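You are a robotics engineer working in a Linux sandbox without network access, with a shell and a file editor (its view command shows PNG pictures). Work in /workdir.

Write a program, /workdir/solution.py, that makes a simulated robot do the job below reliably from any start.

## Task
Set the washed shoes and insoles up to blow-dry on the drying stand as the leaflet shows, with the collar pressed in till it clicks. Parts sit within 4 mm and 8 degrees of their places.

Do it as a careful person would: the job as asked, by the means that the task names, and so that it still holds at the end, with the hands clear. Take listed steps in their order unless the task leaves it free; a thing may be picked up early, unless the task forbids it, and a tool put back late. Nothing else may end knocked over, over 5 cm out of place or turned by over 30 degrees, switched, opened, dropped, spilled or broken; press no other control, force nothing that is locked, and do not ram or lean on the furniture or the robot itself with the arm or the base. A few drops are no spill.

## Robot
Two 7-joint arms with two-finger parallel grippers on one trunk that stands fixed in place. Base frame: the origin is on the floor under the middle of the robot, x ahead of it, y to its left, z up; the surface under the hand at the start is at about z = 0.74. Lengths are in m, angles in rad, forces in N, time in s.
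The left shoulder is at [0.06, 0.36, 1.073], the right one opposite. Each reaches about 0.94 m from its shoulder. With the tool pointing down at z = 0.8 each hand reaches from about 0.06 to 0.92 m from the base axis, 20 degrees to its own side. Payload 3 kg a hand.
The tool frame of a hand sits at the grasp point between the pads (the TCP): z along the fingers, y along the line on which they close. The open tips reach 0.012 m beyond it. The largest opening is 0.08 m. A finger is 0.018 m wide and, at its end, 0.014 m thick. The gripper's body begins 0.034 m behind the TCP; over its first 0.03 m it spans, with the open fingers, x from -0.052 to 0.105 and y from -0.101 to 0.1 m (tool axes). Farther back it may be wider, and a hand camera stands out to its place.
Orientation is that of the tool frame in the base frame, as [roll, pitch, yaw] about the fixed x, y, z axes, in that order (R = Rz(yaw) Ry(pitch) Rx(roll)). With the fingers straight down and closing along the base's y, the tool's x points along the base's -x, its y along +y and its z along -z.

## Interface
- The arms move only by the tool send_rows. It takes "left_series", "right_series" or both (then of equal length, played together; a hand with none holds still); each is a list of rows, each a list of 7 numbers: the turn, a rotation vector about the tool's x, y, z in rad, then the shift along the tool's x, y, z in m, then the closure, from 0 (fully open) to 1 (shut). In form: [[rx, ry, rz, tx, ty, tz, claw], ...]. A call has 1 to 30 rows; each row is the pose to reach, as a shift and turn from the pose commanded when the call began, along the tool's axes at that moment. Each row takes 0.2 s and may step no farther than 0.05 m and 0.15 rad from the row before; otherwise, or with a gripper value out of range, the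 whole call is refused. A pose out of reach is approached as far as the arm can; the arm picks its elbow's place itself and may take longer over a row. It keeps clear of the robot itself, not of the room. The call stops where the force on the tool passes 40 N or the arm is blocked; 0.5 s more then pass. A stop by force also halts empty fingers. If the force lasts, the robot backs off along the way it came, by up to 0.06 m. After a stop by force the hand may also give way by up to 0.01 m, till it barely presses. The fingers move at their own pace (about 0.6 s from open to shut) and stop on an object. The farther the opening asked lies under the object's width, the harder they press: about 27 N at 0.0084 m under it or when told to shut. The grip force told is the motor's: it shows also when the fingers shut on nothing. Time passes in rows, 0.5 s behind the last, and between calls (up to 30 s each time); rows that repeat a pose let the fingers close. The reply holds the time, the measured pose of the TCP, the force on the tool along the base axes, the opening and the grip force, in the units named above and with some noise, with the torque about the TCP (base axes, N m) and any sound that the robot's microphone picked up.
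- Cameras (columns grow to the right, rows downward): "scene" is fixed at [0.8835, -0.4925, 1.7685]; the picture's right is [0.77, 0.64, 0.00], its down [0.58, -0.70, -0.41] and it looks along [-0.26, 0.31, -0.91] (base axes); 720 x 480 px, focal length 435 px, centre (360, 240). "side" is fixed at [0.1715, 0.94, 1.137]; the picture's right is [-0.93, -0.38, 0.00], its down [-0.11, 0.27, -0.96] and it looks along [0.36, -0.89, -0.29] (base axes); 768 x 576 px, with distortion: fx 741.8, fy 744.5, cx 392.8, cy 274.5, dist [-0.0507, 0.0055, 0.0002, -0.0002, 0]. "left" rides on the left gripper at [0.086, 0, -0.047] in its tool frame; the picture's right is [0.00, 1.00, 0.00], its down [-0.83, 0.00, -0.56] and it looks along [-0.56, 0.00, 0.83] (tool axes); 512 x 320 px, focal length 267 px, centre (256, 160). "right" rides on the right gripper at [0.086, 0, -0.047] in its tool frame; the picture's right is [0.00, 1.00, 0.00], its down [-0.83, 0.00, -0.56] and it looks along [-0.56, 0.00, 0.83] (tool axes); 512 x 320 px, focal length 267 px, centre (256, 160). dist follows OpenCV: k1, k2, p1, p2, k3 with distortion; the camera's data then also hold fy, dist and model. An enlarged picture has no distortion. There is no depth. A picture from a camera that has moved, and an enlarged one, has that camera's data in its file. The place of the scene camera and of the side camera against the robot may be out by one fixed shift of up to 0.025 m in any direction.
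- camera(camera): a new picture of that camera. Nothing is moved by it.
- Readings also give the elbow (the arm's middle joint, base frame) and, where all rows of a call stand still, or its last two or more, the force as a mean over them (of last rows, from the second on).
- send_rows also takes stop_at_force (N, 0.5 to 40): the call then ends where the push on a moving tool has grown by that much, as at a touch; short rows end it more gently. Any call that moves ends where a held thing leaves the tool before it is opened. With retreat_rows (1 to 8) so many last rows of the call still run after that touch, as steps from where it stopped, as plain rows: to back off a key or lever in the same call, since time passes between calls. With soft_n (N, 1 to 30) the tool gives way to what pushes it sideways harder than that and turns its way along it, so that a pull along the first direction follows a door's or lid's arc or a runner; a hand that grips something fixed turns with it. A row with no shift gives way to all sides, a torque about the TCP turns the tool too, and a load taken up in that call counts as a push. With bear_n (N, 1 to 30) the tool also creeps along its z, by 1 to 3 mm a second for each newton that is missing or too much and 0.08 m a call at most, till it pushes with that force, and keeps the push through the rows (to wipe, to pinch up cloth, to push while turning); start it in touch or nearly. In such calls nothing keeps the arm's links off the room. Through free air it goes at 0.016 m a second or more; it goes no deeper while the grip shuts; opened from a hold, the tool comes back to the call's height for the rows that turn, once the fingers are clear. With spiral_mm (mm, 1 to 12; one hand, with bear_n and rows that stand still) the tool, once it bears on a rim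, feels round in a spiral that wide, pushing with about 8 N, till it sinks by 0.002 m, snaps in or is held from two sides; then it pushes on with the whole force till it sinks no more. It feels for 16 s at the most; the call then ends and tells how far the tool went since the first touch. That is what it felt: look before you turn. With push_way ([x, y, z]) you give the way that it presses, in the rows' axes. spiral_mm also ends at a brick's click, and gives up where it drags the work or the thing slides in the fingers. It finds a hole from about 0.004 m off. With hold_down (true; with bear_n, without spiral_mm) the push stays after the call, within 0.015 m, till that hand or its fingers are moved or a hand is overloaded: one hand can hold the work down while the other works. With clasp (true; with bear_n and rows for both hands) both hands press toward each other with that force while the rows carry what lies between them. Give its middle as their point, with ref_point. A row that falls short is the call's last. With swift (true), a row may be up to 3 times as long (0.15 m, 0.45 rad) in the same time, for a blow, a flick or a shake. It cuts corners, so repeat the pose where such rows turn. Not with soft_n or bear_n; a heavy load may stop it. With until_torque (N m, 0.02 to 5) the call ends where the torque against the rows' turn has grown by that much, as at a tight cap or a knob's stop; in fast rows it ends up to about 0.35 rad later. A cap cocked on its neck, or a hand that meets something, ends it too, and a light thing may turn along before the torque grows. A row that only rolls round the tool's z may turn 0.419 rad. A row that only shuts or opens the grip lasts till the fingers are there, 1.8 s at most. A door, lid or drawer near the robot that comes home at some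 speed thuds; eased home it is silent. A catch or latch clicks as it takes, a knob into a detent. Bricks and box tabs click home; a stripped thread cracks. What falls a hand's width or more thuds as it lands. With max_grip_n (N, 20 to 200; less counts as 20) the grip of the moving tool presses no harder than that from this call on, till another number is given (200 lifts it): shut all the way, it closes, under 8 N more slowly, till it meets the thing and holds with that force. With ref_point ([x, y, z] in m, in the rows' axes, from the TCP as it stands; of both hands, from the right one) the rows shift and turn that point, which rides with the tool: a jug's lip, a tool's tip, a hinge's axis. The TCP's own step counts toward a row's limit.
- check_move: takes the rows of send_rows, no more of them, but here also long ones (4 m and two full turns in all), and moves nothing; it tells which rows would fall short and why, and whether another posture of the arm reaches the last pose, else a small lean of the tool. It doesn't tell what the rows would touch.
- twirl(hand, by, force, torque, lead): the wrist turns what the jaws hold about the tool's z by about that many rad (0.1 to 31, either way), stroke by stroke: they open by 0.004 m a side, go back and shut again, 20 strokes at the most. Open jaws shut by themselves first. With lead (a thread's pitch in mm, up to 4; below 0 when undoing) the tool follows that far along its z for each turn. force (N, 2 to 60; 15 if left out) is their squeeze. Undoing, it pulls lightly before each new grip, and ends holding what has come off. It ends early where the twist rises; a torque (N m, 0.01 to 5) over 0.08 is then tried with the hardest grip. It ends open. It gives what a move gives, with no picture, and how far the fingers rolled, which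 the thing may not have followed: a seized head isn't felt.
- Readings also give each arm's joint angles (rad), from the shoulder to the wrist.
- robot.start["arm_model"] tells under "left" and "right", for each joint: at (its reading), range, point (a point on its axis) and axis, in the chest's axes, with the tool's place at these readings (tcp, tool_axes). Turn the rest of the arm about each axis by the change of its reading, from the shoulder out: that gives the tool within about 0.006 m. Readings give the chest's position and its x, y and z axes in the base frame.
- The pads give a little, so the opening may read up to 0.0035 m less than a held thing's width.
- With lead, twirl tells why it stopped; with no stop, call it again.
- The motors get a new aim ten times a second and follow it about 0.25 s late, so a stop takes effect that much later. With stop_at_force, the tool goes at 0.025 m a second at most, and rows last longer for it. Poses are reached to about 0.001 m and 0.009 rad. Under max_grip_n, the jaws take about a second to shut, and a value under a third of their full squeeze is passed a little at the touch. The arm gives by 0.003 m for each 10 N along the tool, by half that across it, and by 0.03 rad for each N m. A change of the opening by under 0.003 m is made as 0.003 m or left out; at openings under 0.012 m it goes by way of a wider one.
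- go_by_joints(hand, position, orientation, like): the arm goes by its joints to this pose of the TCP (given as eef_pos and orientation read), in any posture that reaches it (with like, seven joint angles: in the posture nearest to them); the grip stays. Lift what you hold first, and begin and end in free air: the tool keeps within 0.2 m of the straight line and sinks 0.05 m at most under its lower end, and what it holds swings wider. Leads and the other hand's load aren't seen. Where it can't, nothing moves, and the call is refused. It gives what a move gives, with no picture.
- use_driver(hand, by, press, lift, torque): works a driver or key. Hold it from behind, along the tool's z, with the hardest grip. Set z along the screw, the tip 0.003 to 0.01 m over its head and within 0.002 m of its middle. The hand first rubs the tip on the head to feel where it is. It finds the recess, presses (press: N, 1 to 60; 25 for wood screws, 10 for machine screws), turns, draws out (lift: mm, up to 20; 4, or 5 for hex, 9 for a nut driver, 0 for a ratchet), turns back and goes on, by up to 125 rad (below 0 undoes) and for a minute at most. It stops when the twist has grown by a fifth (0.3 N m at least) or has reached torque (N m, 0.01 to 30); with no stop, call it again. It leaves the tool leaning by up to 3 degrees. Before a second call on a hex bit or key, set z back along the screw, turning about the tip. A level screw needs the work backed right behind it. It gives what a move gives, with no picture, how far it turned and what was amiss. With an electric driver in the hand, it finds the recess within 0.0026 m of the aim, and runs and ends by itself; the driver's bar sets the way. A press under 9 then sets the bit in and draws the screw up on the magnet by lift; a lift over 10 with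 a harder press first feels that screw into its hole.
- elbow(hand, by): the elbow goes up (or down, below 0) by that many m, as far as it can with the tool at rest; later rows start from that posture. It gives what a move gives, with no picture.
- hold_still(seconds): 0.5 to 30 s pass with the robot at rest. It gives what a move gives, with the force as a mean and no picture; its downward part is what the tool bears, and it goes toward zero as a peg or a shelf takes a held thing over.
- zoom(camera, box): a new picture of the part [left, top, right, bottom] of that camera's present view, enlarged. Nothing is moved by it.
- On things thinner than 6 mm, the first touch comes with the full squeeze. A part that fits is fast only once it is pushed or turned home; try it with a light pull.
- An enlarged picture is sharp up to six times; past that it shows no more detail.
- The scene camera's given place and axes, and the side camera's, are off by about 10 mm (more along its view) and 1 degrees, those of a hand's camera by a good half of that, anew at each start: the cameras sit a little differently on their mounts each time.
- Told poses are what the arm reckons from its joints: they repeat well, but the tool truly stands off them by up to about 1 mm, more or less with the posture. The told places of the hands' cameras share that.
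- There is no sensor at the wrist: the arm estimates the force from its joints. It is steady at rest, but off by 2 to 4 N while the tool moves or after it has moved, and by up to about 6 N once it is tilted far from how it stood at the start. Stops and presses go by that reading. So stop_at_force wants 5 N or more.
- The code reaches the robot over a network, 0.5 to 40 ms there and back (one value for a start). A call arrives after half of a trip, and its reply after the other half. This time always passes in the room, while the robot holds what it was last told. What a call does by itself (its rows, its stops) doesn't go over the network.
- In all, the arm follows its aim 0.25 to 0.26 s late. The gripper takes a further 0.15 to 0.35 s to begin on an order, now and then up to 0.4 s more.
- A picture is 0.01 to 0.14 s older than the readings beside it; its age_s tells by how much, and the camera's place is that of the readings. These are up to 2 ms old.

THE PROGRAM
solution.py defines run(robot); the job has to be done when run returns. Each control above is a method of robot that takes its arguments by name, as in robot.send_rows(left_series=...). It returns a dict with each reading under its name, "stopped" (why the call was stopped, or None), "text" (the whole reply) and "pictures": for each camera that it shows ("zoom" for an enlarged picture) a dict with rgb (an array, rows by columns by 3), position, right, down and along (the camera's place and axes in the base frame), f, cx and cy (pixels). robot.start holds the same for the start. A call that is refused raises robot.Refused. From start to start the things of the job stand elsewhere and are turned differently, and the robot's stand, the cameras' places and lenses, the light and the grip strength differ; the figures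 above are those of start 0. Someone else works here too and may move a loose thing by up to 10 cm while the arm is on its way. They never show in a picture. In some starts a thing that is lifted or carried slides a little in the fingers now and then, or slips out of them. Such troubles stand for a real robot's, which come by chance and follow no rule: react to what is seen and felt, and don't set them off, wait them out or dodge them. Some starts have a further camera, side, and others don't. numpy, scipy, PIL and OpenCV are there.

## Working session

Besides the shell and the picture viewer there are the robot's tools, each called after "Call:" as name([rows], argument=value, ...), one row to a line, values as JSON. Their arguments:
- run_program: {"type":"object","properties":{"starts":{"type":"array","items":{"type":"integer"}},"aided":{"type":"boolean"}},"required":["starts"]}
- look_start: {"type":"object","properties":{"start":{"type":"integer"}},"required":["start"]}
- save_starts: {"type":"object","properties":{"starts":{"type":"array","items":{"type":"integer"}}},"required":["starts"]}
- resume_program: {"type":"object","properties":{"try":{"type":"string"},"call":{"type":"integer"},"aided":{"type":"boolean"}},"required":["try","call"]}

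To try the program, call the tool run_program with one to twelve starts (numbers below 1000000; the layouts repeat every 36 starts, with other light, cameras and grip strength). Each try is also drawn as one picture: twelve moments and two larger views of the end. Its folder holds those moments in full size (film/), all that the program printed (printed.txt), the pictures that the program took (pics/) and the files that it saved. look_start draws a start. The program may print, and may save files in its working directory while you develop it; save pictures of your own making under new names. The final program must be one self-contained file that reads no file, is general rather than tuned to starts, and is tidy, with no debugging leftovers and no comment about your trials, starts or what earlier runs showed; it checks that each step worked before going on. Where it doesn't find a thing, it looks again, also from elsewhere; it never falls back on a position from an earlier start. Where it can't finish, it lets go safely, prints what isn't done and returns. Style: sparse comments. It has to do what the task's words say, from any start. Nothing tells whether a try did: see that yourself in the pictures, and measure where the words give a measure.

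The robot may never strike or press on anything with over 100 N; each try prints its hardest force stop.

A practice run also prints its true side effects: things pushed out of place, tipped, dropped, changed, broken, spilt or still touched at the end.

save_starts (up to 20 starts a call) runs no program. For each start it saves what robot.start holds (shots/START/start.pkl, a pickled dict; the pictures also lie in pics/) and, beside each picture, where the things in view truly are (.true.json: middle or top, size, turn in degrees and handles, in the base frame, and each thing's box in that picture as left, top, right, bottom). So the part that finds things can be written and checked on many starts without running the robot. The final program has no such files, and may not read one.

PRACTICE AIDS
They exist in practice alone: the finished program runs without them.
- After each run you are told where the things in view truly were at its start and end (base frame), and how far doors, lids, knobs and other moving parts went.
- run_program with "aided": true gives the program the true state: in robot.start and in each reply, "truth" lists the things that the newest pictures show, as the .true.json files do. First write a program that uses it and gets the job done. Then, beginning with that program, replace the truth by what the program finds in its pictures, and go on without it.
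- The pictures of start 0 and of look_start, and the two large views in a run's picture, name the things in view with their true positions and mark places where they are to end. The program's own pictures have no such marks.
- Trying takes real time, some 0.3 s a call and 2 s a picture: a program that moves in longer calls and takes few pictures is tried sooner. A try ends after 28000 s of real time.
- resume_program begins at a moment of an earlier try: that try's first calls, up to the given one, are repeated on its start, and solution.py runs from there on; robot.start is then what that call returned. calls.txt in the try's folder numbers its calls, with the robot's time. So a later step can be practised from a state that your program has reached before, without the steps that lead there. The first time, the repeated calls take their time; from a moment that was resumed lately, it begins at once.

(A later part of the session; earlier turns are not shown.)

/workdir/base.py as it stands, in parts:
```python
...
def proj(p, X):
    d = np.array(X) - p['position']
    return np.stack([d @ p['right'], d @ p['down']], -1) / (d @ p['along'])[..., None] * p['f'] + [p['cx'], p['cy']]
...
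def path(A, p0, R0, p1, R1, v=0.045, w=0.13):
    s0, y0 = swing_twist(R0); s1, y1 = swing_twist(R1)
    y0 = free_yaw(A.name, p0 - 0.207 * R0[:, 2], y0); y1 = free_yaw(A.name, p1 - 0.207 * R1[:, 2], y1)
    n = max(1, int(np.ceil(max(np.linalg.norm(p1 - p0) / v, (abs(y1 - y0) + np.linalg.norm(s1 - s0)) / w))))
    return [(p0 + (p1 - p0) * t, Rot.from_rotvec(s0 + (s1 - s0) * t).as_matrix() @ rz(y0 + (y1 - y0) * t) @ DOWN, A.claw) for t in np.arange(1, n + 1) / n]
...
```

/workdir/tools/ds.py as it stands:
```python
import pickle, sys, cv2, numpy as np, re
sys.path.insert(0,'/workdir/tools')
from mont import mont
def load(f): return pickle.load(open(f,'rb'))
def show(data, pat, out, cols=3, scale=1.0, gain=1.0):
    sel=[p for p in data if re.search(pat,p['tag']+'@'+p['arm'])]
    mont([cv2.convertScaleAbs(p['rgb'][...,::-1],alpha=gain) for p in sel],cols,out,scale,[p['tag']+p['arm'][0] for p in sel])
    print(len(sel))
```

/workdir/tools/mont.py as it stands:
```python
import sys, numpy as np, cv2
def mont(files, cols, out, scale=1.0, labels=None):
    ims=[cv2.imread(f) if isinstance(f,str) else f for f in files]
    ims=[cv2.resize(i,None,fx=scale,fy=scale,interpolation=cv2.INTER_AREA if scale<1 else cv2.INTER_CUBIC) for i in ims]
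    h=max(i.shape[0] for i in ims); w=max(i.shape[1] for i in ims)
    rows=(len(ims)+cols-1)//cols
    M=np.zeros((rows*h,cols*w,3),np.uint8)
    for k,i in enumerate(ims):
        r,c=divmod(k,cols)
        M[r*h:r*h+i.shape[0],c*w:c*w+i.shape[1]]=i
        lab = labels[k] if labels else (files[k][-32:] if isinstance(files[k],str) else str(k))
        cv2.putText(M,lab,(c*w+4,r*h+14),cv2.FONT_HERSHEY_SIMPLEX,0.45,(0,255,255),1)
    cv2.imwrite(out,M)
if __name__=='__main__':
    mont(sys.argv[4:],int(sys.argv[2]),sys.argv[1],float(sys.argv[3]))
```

View /workdir/tmp/a.png

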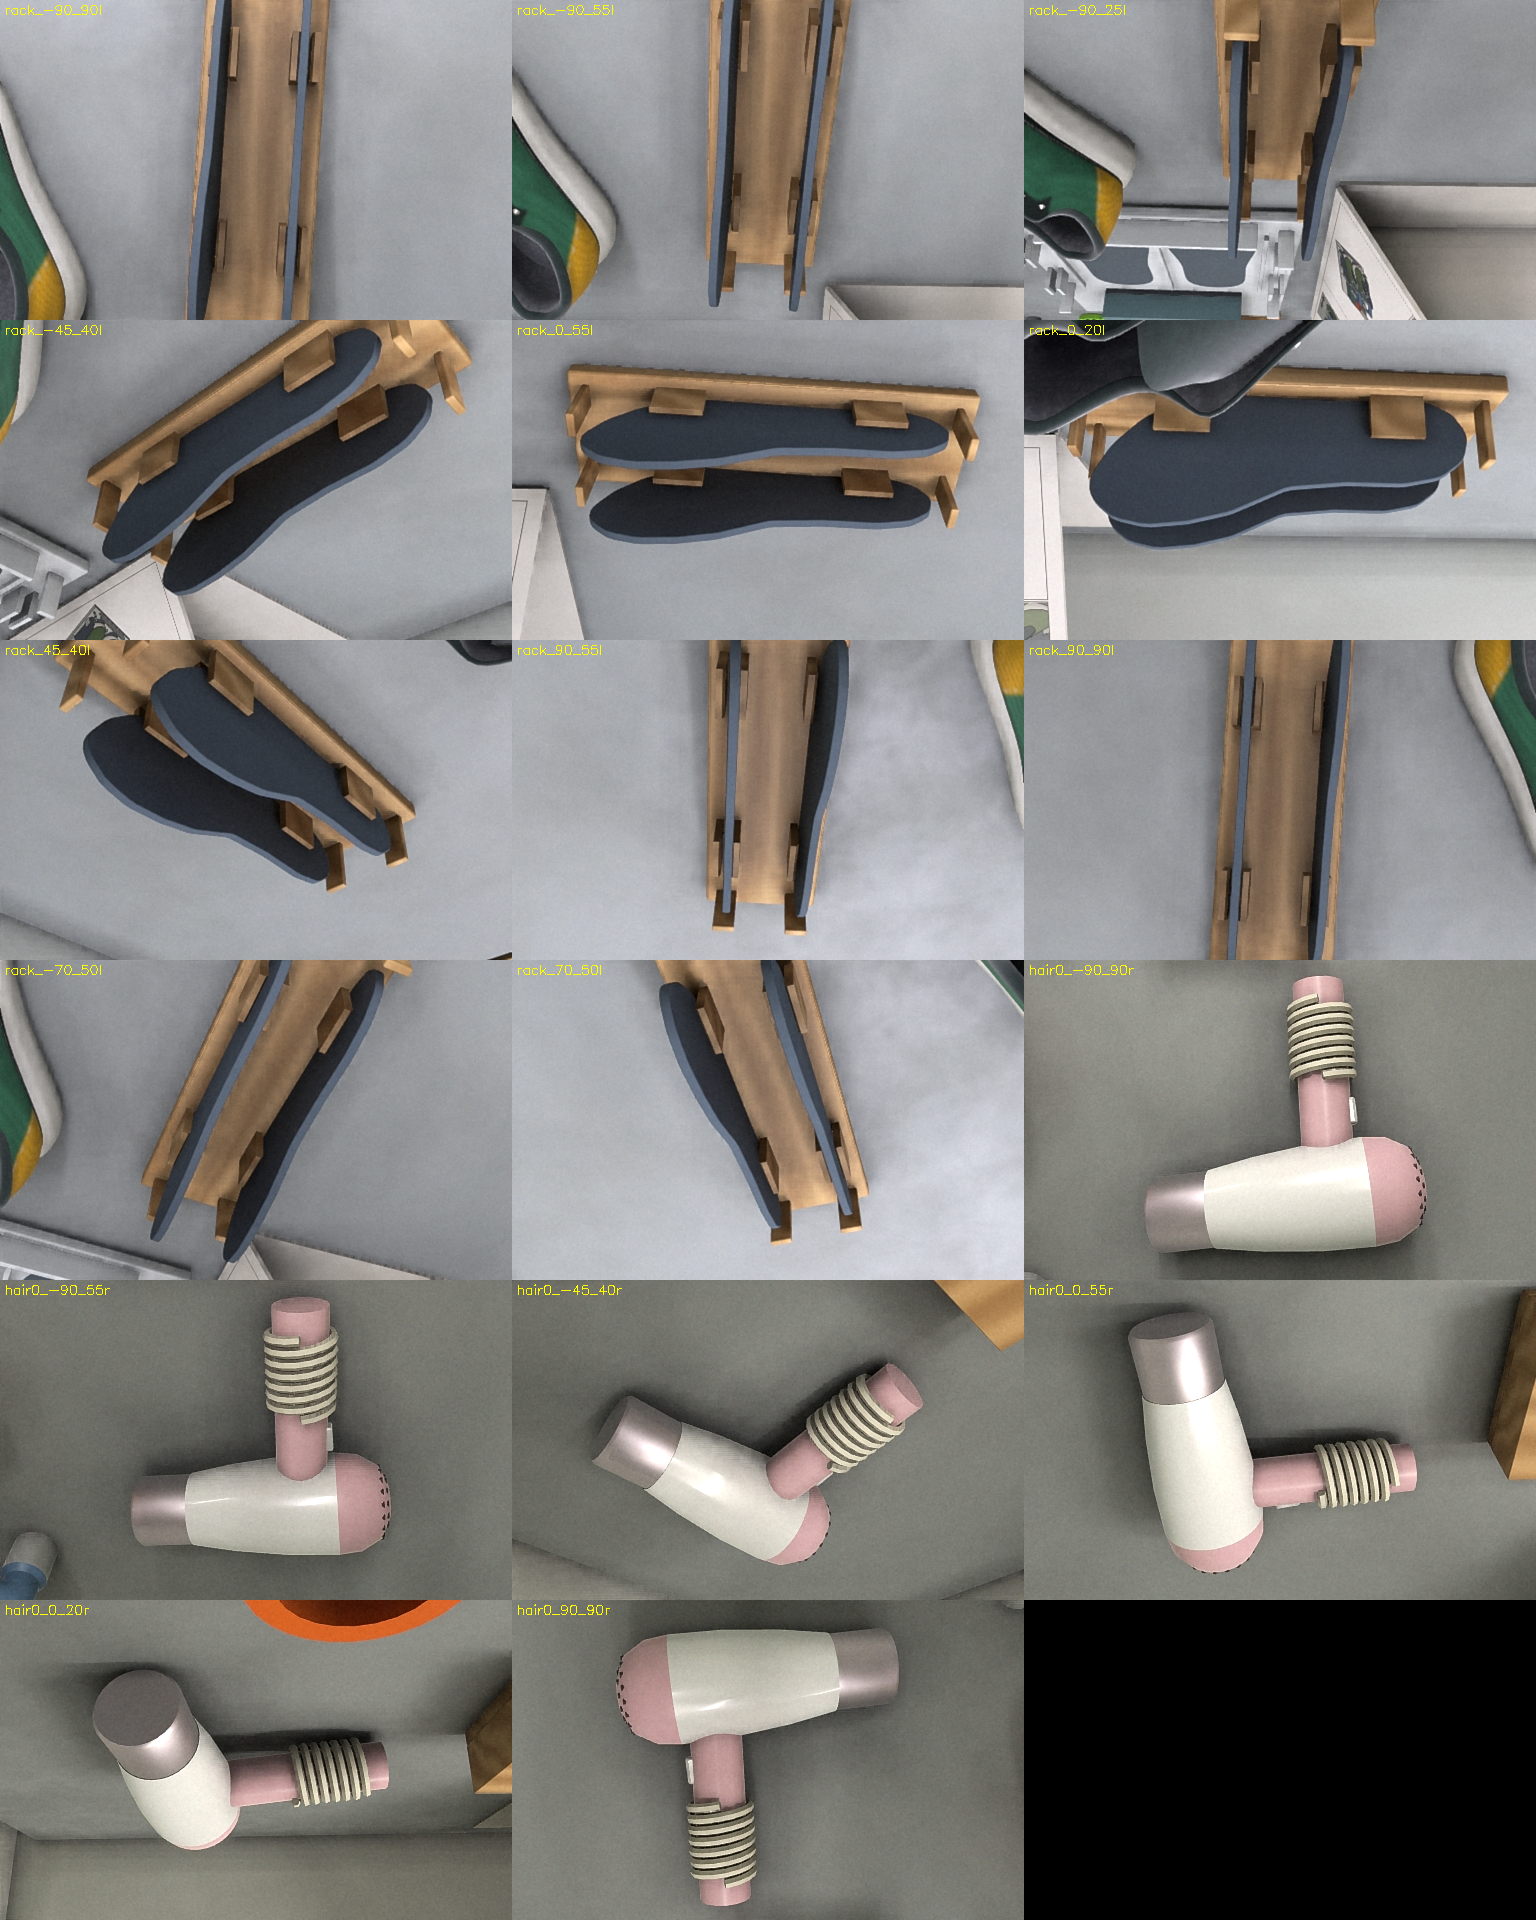

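View /workdir/tmp/b.png

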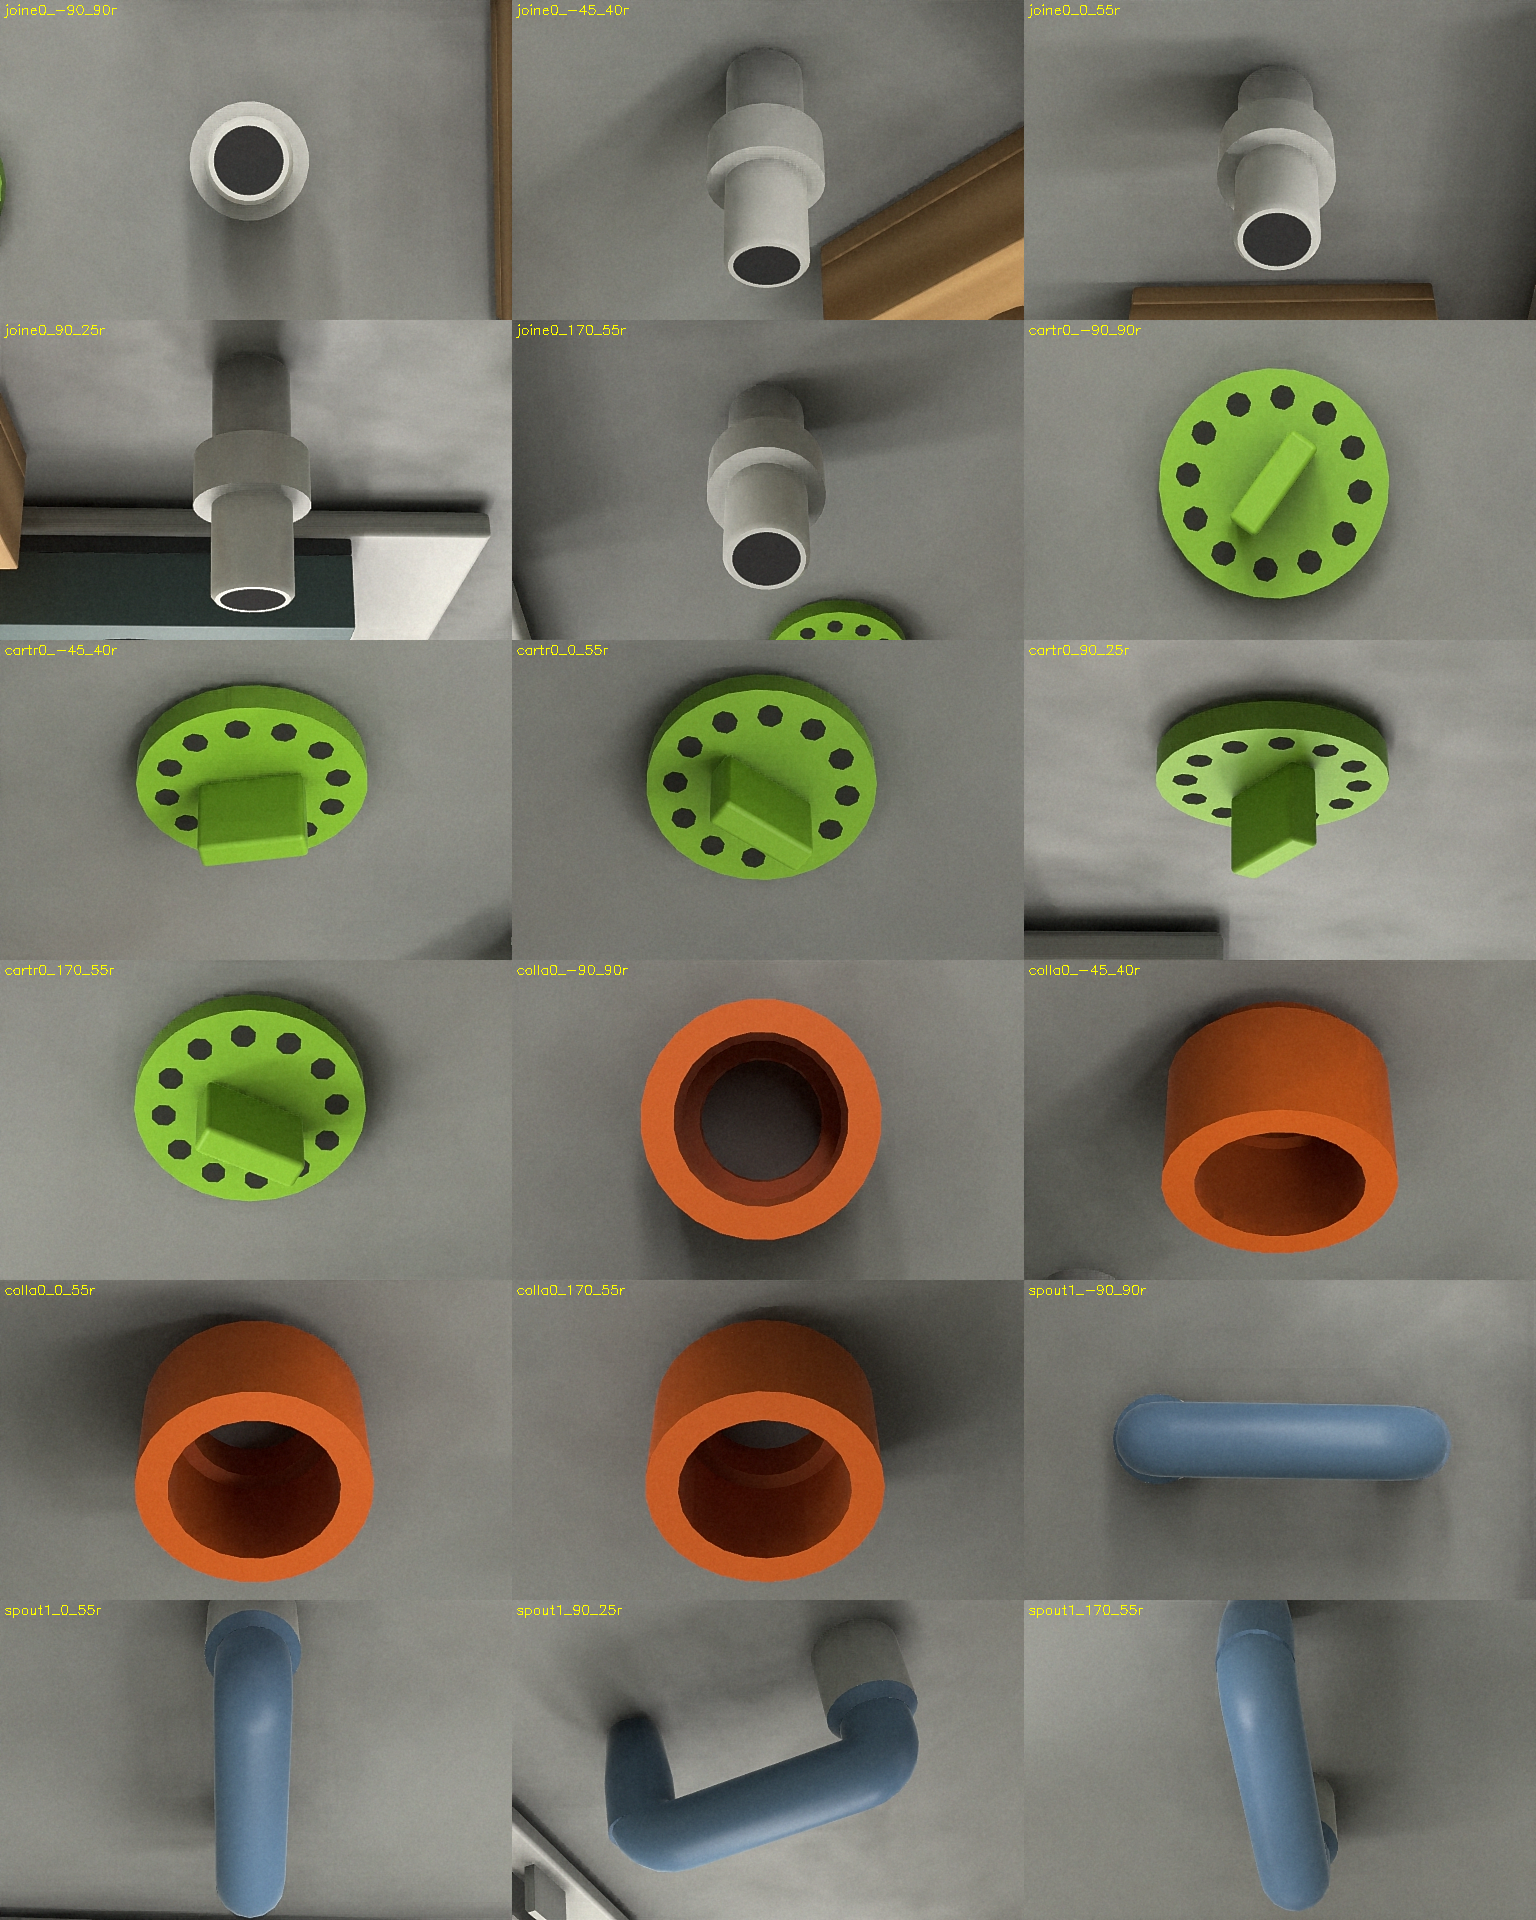

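```bash
cd /workdir; cat > tools/ba.py <<'EOF'
import sys; sys.path.insert(0,'/workdir/tools')
from ds import *
from scipy.spatial.transform import Rotation as Rot
from scipy.optimize import least_squares
def cam(p,d):
    R=np.stack([p['right'],p['down'],p['along']],1)
    U,_,Vt=np.linalg.svd(R); R=U@Vt
    return R@Rot.from_rotvec(d[:3]).as_matrix(), p['position']+R@d[3:6]
def calib(D,arm):
    V=[p for p in D if p['arm']==arm]
    sift=cv2.SIFT_create(600,contrastThreshold=0.02,enable_precise_upscale=True)
    K=[]
    for p in V:
        g=cv2.cvtColor(p['rgb'],cv2.COLOR_RGB2GRAY)
        k,d=sift.detectAndCompute(g,None)
        u=np.array([x.pt for x in k]).reshape(-1,2)+0.5
        r=np.c_[(u-[p['cx'],p['cy']])/p['f'],np.ones(len(u))]
        keep=~((r[:,1]>0.3)&(abs(r[:,0])>0.3))
        K.append((r[keep],d[keep] if d is not None else None))
    bf=cv2.BFMatcher(); M=[]
    def res(i,j,a,b,d):
        Ri,ci=cam(V[i],d);Rj,cj=cam(V[j],d)
        A=a@Ri.T;B=b@Rj.T;t=cj-ci;t/=np.linalg.norm(t)
        e=np.einsum('ij,ij->i',np.cross(A,B),t[None].repeat(len(A),0))
        return e/np.sqrt((np.cross(t,A)**2).sum(1)/V[j]['f']**2+(np.cross(t,B)**2).sum(1)/V[i]['f']**2)
    for i in range(len(V)):
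        for j in range(i):
            if np.linalg.norm(V[i]['position']-V[j]['position'])<0.05 or len(K[i][0])<10 or len(K[j][0])<10: continue
            m=[x for x,y in bf.knnMatch(K[i][1],K[j][1],2) if x.distance<0.6*y.distance]
            if len(m)<8: continue
            a=K[i][0][[x.queryIdx for x in m]];b=K[j][0][[x.trainIdx for x in m]]
            e=res(i,j,a,b,np.zeros(6))/max(V[i]['f'],V[j]['f'])
            k=abs(e-np.median(e))<0.015
            if k.sum()>=8 and abs(np.median(e))<0.05: M.append((i,j,a[k][:40],b[k][:40]))
    f=lambda d:np.concatenate([res(i,j,a,b,d) for i,j,a,b in M])
    d=np.zeros(6)
    for s in (4,1,0.5):
        o=least_squares(f,d,loss='cauchy',f_scale=s,x_scale=0.01);d=o.x
    print(arm,len(M),len(o.fun),'med',np.median(abs(o.fun)),np.degrees(d[:3]),d[3:]*1000)
    return d
if __name__=='__main__':
    T,D=load(sys.argv[1])
    C={a:calib(D,a) for a in('left','right') if any(p['arm']==a for p in D)}
    pickle.dump(C,open(sys.argv[1]+'.cal','wb'))
EOF
time python3 tools/ba.py tmp/data1.pkl
```

```text
left 207 3074 med 0.24274947932789714 [ 0.09001946 -0.48366331 -0.65298771] [1.55304065 1.98898526 0.49070523]
right 272 3617 med 0.3387873083987998 [ 0.26539788 -0.19716991  0.79781311] [1.82219696 0.53480851 2.56219669]
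real	0m23.602s
user	0m35.594s
sys	0m1.906s
```

```bash
cd /workdir; cat > tools/meas.py <<'EOF'
import sys; sys.path.insert(0,'/workdir/tools')
from ba import *
def rz(a): return Rot.from_euler('z', a).as_matrix()
T,D=load('/workdir/tmp/data1.pkl'); C=pickle.load(open('/workdir/tmp/data1.pkl.cal','rb'))
def get(tag,arm=None): return [p for p in D if p['tag']==tag and (arm is None or p['arm'][0]==arm)][0]
def frame(name,k=0):
    t=[t for t in T if name in t['name']][k]
    return np.array([*t['centre'][:2],0.74]),rz(np.radians(t['yaw']))
def project(p,X):
    R,c=cam(p,C[p['arm']]); d=(X-c)@R
    return d[...,:2]/d[...,2:]*p['f']+[p['cx'],p['cy']]
def ortho(p,fr,axes,level,ra,rb,px=4,grid=10,gain=1.3):
    o,R=fr; a=np.arange(ra[0],ra[1],1/px)+.5/px; b=np.arange(rb[1],rb[0],-1/px)-.5/px
    X=np.full((len(b),len(a),3),float(level)); X[...,axes[0]]=a[None]; X[...,axes[1]]=b[:,None]
    u=(project(p,X/1000@R.T+o)-0.5).astype(np.float32)
    im=cv2.convertScaleAbs(cv2.remap(p['rgb'][...,::-1],u[...,0],u[...,1],cv2.INTER_CUBIC),alpha=gain)
    ov=im.copy()
    for x in range(-400,400,grid):
        if ra[0]<x<ra[1]:
            i=int((x-ra[0])*px); cv2.line(ov,(i,0),(i,im.shape[0]),(0,255,255),1)
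        if rb[0]<x<rb[1]:
            j=int((rb[1]-x)*px); cv2.line(ov,(0,j),(im.shape[1],j),(0,255,255),1)
    im=cv2.addWeighted(im,0.75,ov,0.25,0)
    for x in range(-400,400,grid*(1 if grid*px>=40 else 2)):
        if ra[0]<x<ra[1]: cv2.putText(im,str(x),(int((x-ra[0])*px)-8,im.shape[0]-4),0,0.35,(0,0,255),1)
        if rb[0]<x<rb[1]: cv2.putText(im,str(x),(0,int((rb[1]-x)*px)+4),0,0.35,(0,0,255),1)
    return im
EOF
python3 - <<'EOF'
import sys; sys.path.insert(0,'tools')
from meas import *
fr=frame('stand')
ims=[ortho(get('stand_90_90_x0','l'),fr,(0,1),42,(30,180),(-80,80),5),
ortho(get('stand_0_20_x0','l'),fr,(0,2),-70,(30,180),(-10,60),5)]
ims+= [ortho(get('stand_0_55_full','l'),fr,(0,1),8,(-180,180),(-125,125),4.2)]
cv2.imwrite('tmp/a.png',ims[2]); mont(ims[:2],2,'tmp/b.png')
EOF
```

```text
(no output)
```

View /workdir/tmp/a.png

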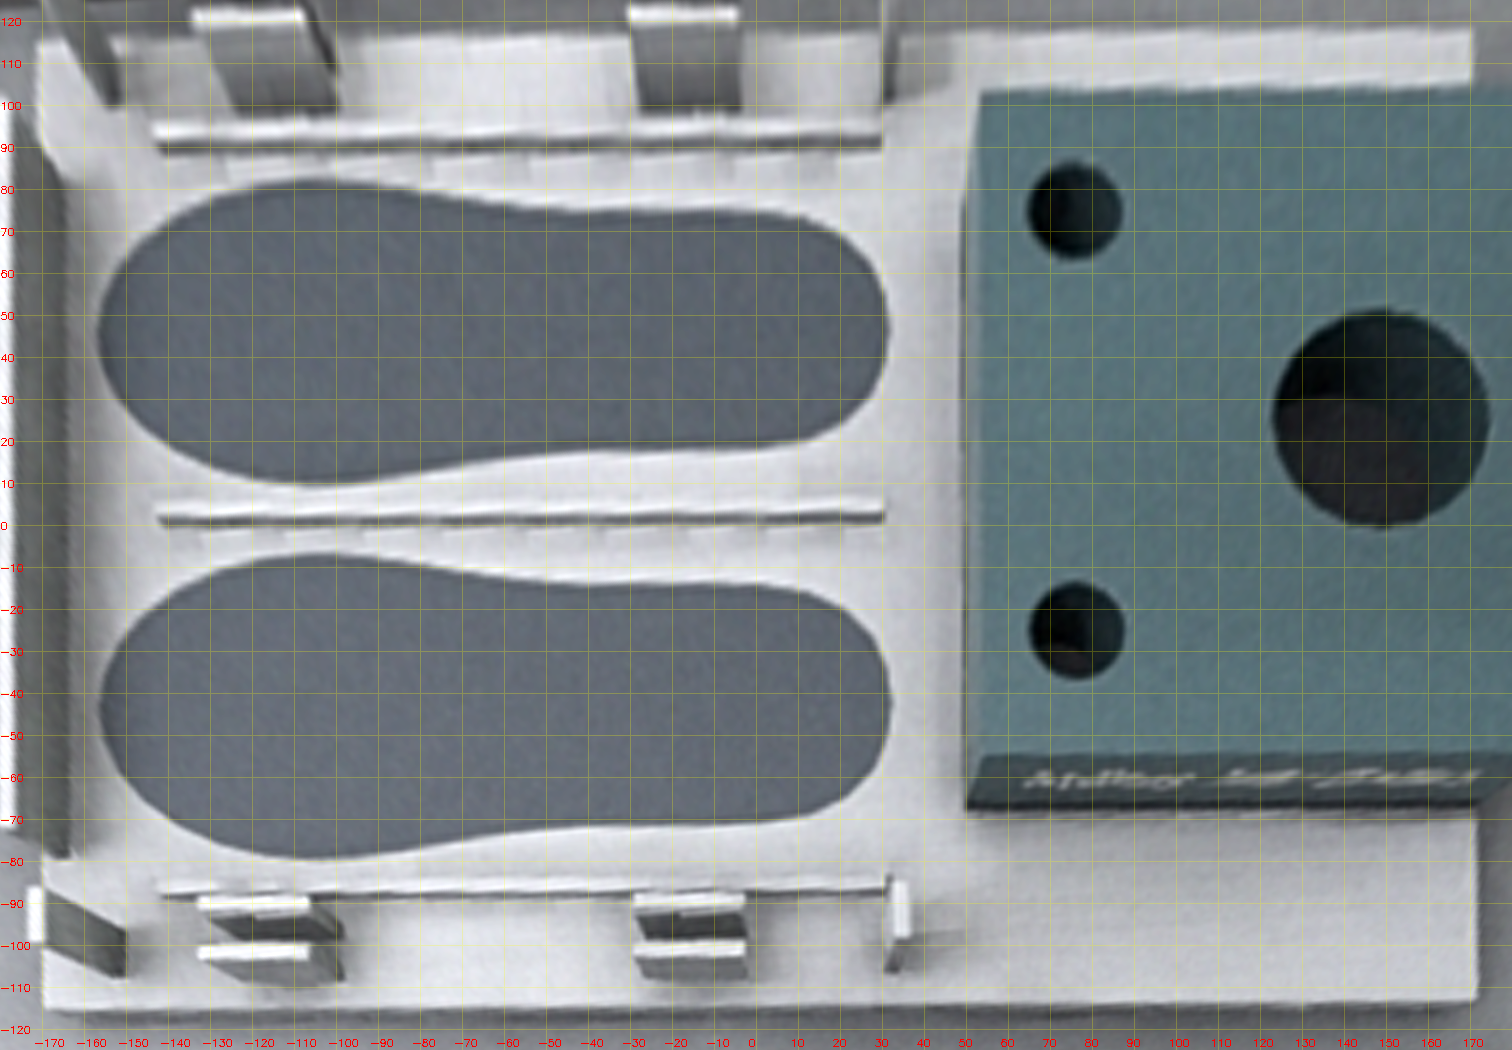

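View /workdir/tmp/b.png

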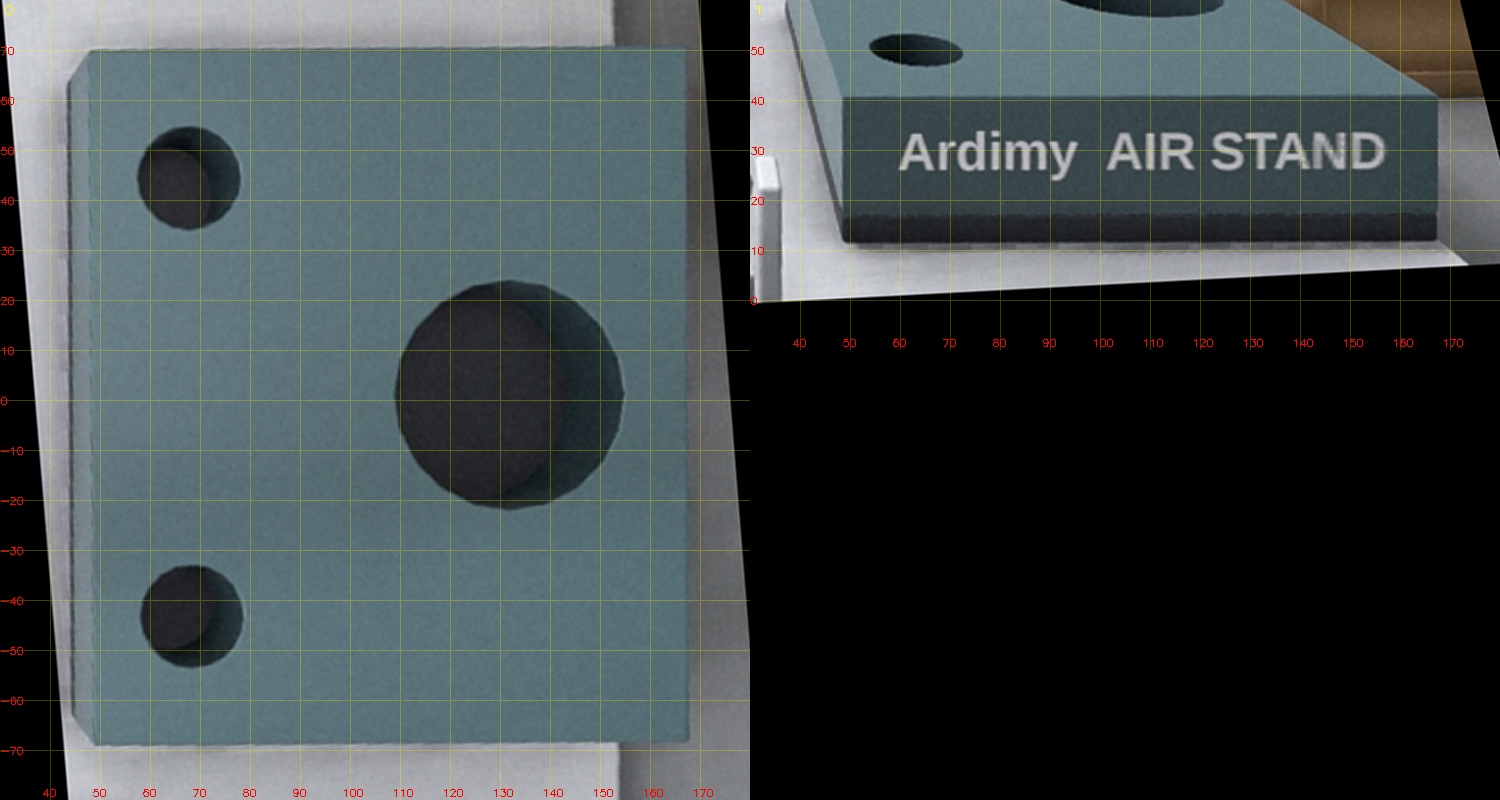

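```bash
cd /workdir; cat > tools/eng.py <<'EOF'
import numpy as np, cv2
from scipy.spatial.transform import Rotation as Rot
from scipy.interpolate import PchipInterpolator, CubicSpline

class Mesh:
    def __init__(s, *lofts):
        V, Q, L, E = [], [], [], []
        nv = nq = 0
        for rings, label in lofts:
            rings = np.asarray(rings, float); m, n = rings.shape[:2]
            v = nv + np.arange(m * n).reshape(m, n); w = np.roll(v, -1, 1)
            q = nq + np.arange((m - 1) * n).reshape(m - 1, n)
            pad = np.vstack([np.full(n, -1), q, np.full(n, -1)])
            V.append(rings.reshape(-1, 3) / 1000)
            Q.append(np.stack([v[:-1], w[:-1], w[1:], v[1:]], -1).reshape(-1, 4))
            label = np.array(list(label) if isinstance(label, str) else label)
            L.append(np.broadcast_to(label.reshape(len(label), -1), q.shape).ravel())
            E.append(np.stack([v, w, pad[:-1], pad[1:]], -1).reshape(-1, 4))
            E.append(np.stack([v[:-1], v[1:], np.roll(q, 1, 1), q], -1).reshape(-1, 4))
            nv += m * n; nq += q.size
        s.V, s.Q, s.label, E = np.vstack(V), np.vstack(Q), np.concatenate(L), np.vstack(E)
        P = s.V[s.Q]; s.mid = P.mean(1)
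        N = np.cross(P[:, 2] - P[:, 0], P[:, 3] - P[:, 1]); s.area = np.linalg.norm(N, axis=1) / 2
        s.N = N / (2 * s.area[:, None] + 1e-15)
        E = E[np.linalg.norm(s.V[E[:, 0]] - s.V[E[:, 1]], axis=1) > 1e-6]
        E[:, 2:] = np.where(E[:, 2:] < 0, E[:, :1:-1], E[:, 2:])
        s.E = E; a, b = E[:, 2], E[:, 3]
        s.sharp = (a == b) | (s.label[a] != s.label[b]) | ((s.N[a] * s.N[b]).sum(1) < 0.5)
        T = np.vstack([s.Q[:, :3], s.Q[:, [0, 2, 3]]]); P = s.V[T]
        s.T = T[np.linalg.norm(np.cross(P[:, 1] - P[:, 0], P[:, 2] - P[:, 0]), axis=1) > 1e-10]

def hidden(mesh, eye, X, eps=0.0012):
    P = mesh.V[mesh.T] - eye
    A = np.cross(P[:, [1, 2, 0]], P[:, [2, 0, 1]]); det = (A[:, 0] * P[:, 0]).sum(1)
    k = det < -1e-14
    A = (A[k] / det[k, None, None]).astype(np.float32); D = (X - eye).astype(np.float32).T
    a, b, c = A[:, 0] @ D, A[:, 1] @ D, A[:, 2] @ D
    return ((np.minimum(np.minimum(a, b), c) > 0) & (a + b + c > 1 + eps / np.linalg.norm(D, axis=0))).any(0)

def lathe(profile, label, n=24, at=(0, 0)):
    a = np.arange(n) * 2 * np.pi / n; k = 2 / (1 + np.cos(np.pi / n))
    return [np.c_[at[0] + k * r * np.cos(a), at[1] + k * r * np.sin(a), np.full(n, z)] for r, z in profile], label
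def block(x0, x1, y0, y1, zs, label):
    x0, x1 = sorted((x0, x1)); y0, y1 = sorted((y0, y1))
    r = np.array([[x0, y0], [x1, y0], [x1, y1], [x0, y1]], float); c = np.tile(r.mean(0), (4, 1))
    return [np.c_[p, np.full(4, z)] for p, z in [(c, zs[0]), *[(r, z) for z in zs], (c, zs[-1])]], label
EOF
cat > tools/fitdev.py <<'EOF'
import sys; sys.path.insert(0,'/workdir/tools')
from ba import cam, mont, pickle, re
from eng import *
def rz(a): return Rot.from_euler('z', a).as_matrix()
def feat(p):
    if 'F' not in p:
        p['F']=cv2.GaussianBlur(np.sqrt(p['rgb'].astype(np.float32)+6),(0,0),0.8)
    return p['F']
def contour(mesh,o,R,Rc,c,p,step,occ=()):
    eye=R.T@(c-o); front=((eye-mesh.mid)*mesh.N).sum(1)>0
    a,b=front[mesh.E[:,2]],front[mesh.E[:,3]]
    E=mesh.E[(a!=b)|(a&b&mesh.sharp)]
    Xc=(mesh.V@R.T+o-c)@Rc; U=Xc[:,:2]/np.maximum(Xc[:,2:],1e-3)*p['f']+[p['cx'],p['cy']]
    E=E[(Xc[E[:,0],2]>0.02)&(Xc[E[:,1],2]>0.02)]
    d=U[E[:,1]]-U[E[:,0]]; l=np.linalg.norm(d,axis=1); cs=np.cumsum(l)
    s=np.arange(step/2,cs[-1],step); i=np.searchsorted(cs,s); t=1-(cs[i]-s)/l[i]
    X=mesh.V[E[i,0]]*(1-t[:,None])+mesh.V[E[i,1]]*t[:,None]
    n=d[i][:,::-1]*[1,-1]/l[i,None]
    Xc=(X@R.T+o-c)@Rc; u=Xc[:,:2]/Xc[:,2:]*p['f']+[p['cx'],p['cy']]
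    k=(u[:,0]>3)&(u[:,0]<509)&(u[:,1]>3)&(u[:,1]<317)&~((Xc[:,1]/Xc[:,2]>0.33)&(abs(Xc[:,0]/Xc[:,2])>0.35))
    k[k]=~hidden(mesh,eye,X[k])
    for m2,o2,R2 in occ: k[k]=~hidden(m2,R2.T@(c-o2),(X[k]@R.T+o-o2)@R2)
    return E[i[k]],t[k],u[k],n[k]
def search(p,u,n,rad):
    L=int(np.ceil(rad))+2; s=np.arange(-L,L+.01,0.5)
    g=(u[:,None]+n[:,None]*s[None,:,None]-0.5).astype(np.float32)
    P=cv2.remap(feat(p),g[...,0],g[...,1],cv2.INTER_LINEAR,borderMode=cv2.BORDER_REPLICATE)
    G=np.linalg.norm(P[:,2:]-P[:,:-2],axis=2); s=s[1:-1]
    pk=np.zeros_like(G); pk[:,1:-1]=(G[:,1:-1]>=G[:,2:])&(G[:,1:-1]>G[:,:-2])
    sc=np.sqrt(G)*pk*np.exp(-.5*(s/(rad*.6))**2); j=np.clip(sc.argmax(1),1,len(s)-2); r=np.arange(len(u))
    a,b,c=G[r,j-1],G[r,j],G[r,j+1]
    off=s[j]+0.5*np.clip(0.5*(a-c)/(a-2*b+c-1e-6),-1,1)
    return off,np.clip(b/0.8,0,1)*(sc.max(1)>0)*(b>0.2)
def fit(build,par,free,insts,C,rads=(3,2,1.5,1,1,.7),fitcam=False,perview=0.0,step=4,prior=1.0,verbose=True):
    """insts: list of dict(o,R,dof,views,occ); par: dict; per-view translation slack"""
    par=dict(par)
    for rad in rads:
        mesh=build(**par); dV=[]
        for k in free:
            q=dict(par); q[k]+=0.01; dV.append((build(**q).V-mesh.V)/0.01)
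        arms=['left','right']; nf=len(free); nI=len(insts)
        N=nf+6*nI+12; H=np.zeros((N,N)); g=np.zeros(N); allr=[]
        for ii,I in enumerate(insts):
            for p in I['views']:
                Rc,c=cam(p,C[p['arm']]); c=c+p.get('dc',0)
                E,t,u,n=contour(mesh,I['o'],I['R'],Rc,c,p,step,I.get('occ',()))
                if len(u)<5: continue
                X=mesh.V[E[:,0]]*(1-t[:,None])+mesh.V[E[:,1]]*t[:,None]
                W=X@I['R'].T; Xc=(W+I['o']-c)@Rc; ppm=p['f']/np.median(Xc[:,2])/1000
                rp=max(rad*ppm,2.0)
                off,w=search(p,u,n,rp)
                gc=np.c_[n,-(n*Xc[:,:2]).sum(1)/Xc[:,2]]*p['f']/Xc[:,2:]; gw=gc@Rc.T; go=gw@I['R']
                J=np.zeros((len(u),N))
                for k in range(nf): J[:,k]=(go*(dV[k][E[:,0]]*(1-t[:,None])+dV[k][E[:,1]]*t[:,None])).sum(1)
                b=nf+6*ii; J[:,b:b+3]=gw/1000; J[:,b+3:b+6]=np.cross(W,gw)/1000
                b=nf+6*nI+6*arms.index(p['arm']); J[:,b:b+3]=-np.cross(Xc,gc)/1000; J[:,b+3:b+6]=-gc/1000
                w=w/(1+(off/(rp*.4))**2)
                if perview:
                    K=-gw/1000; Hk=(K*w[:,None]).T@K+np.eye(3)*40/perview**2*0.09; gk=(K*w[:,None]).T@off-p.get('dc',np.zeros(3))*1000*40/perview**2*0.09
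                    B=(J*w[:,None]).T@K; Hi=np.linalg.inv(Hk); H-=B@Hi@B.T; g-=B@Hi@gk; p['_s']=(Hi,gk,B)
                H+=(J*w[:,None]).T@J; g+=(J*w[:,None]).T@off; allr.append(off[w>.2]/ppm)
        damp=np.r_[np.full(nf,prior),np.concatenate([np.where(np.array(I['dof'])>0,1e-3,1e12) for I in insts]),np.full(12,1e-2 if fitcam else 1e12)]
        x=np.linalg.solve(H+np.diag(damp),g)
        for k in range(nf): par[free[k]]+=x[k]
        for ii,I in enumerate(insts):
            d=x[nf+6*ii:nf+6*ii+6]/1000; I['o']=I['o']+d[:3]; I['R']=Rot.from_rotvec(d[3:]).as_matrix()@I['R']
            for p in I['views']:
                if '_s' in p:
                    Hi,gk,B=p.pop('_s'); p['dc']=p.get('dc',0)+Hi@(gk-B.T@x)/1000
        for k,a in enumerate(arms):
            if a in C: C[a]=C[a]+x[nf+6*nI+6*k:nf+6*nI+6*k+6]/1000
        r=np.concatenate(allr)
        if verbose: print('rad',rad,'n',len(r),'med mm %.3f'%np.median(abs(r)))
    print({k:round(float(v),2) for k,v in par.items()})
    for I in insts: print('pose',I['o'].round(5),Rot.from_matrix(I['R']).as_euler('xyz',degrees=True).round(2))
    return par
def overlay(mesh,I,C,p,scale=2,gain=1.3):
    Rc,c=cam(p,C[p['arm']]); c=c+p.get('dc',0)
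    im=cv2.resize(cv2.convertScaleAbs(p['rgb'][...,::-1],alpha=gain),None,fx=scale,fy=scale,interpolation=cv2.INTER_CUBIC)
    E,t,u,n=contour(mesh,I['o'],I['R'],Rc,c,p,3,I.get('occ',()))
    for a in u: cv2.circle(im,tuple(int(x) for x in (a*scale-0.5)*16),12,(0,0,255),-1,cv2.LINE_AA,4)
    return im
def dataset(f):
    T,D=pickle.load(open(f,'rb')); C=pickle.load(open(f+'.cal','rb')); return T,D,C
def inst(T,D,name,k,pat,dof=(1,1,0,0,0,1),z=0.74):
    t=[t for t in T if name in t['name']][k]
    return dict(o=np.array([*t['centre'][:2],z]),R=rz(np.radians(t['yaw'])),dof=dof,views=[p for p in D if re.search(pat,p['tag']+'@'+p['arm'])])
EOF
cat > tmp/fs.py <<'EOF'
import sys; sys.path.insert(0,'/workdir/tools')
from fitdev import *
T,D,C=dataset('tmp/data1.pkl')
FX=np.array([0,.08,.2,.35,.5,.65,.8,.9,.96,1])
def outline(x0,x1,w,n=48):
    a=np.arange(n)*2*np.pi/n
    k=len(w); aa=np.arange(1,k+1)*np.pi/(k+1)
    f=CubicSpline(np.r_[-aa[::-1]-0,0,aa,np.pi,][0:0].tolist()+np.r_[0,aa,np.pi,2*np.pi-aa[::-1],2*np.pi].tolist(),np.r_[0,w,0,-np.array(w)[::-1],0],bc_type='periodic')
    return np.c_[(x0+x1)/2+(x1-x0)/2*np.cos(a),f(a)]
def build(pz,bx0,bx1,by,bz,dz,hx,hy,hr,gx,gr,fx0,fx1,fy,w0,w1,w2,w3,w4,w5,w6,rx0,rx1,ry,rw,rh,cy,cg,ct,ch,c1,c2,cl,p1,p2,pw,pt,ph,ex,et,ey,eh,px,py):
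    o=outline(fx0,fx1,[w0,w1,w2,w3,w4,w5,w6])
    parts=[block(-px,px,-py,py,[0,pz],'w'),block(bx0,bx1,-by,by,[pz,dz,bz],'kktt'),lathe([(gr,bz+.05),(0,bz+.05)],'k',at=(gx,0)),
           block(rx0,rx1,-rw,rw,[pz,rh],'w'),block(ex-et,ex+et,-ey,ey,[pz,eh],'w')]
    for s in(-1,1):
        parts+=[lathe([(hr,bz+.05),(0,bz+.05)],'k',at=(hx,s*hy)),
            ([np.c_[o[:,0],o[:,1]*k+s*fy,np.full(len(o),pz+.3)] for k in(1,0)],'f'),
            block(rx0,rx1,s*ry-rw,s*ry+rw,[pz,rh],'w')]
        parts+=[block(c-cl,c+cl,s*cy+t*cg,s*cy+t*(cg+ct),[pz,ch],'w') for c in(c1,c2) for t in(-1,1)]
        parts+=[block(c-pt,c+pt,s*cy-pw,s*cy+pw,[pz,ph],'w') for c in(p1,p2)]
    return Mesh(*parts)
par=dict(pz=10,bx0=49,bx1=168,by=70,bz=40,dz=16,hx=68.5,hy=44,hr=10.3,gx=132,gr=23,fx0=-156,fx1=32,fy=44,w0=16,w1=27,w2=28.5,w3=30.5,w4=35.5,w5=33,w6=18,rx0=-141,rx1=30,ry=88,rw=1.5,rh=14,cy=103.5,cg=3,ct=3,ch=30,c1=-16,c2=-111,cl=12.5,p1=32,p2=-151,pw=6,pt=2,ph=40,ex=-163,et=2,ey=80,eh=32,px=170,py=115)
I=inst(T,D,'stand',0,'^stand')
if __name__=='__main__':
    m=build(**par)
    mont([overlay(m,I,C,p,1.5) for p in I['views'] if re.search('(0_20|90_90|-90_55)_x[1234]',p['tag'])][:10],2,'tmp/a.png')
EOF
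python3 tmp/fs.py
```

```text
(no output)
```

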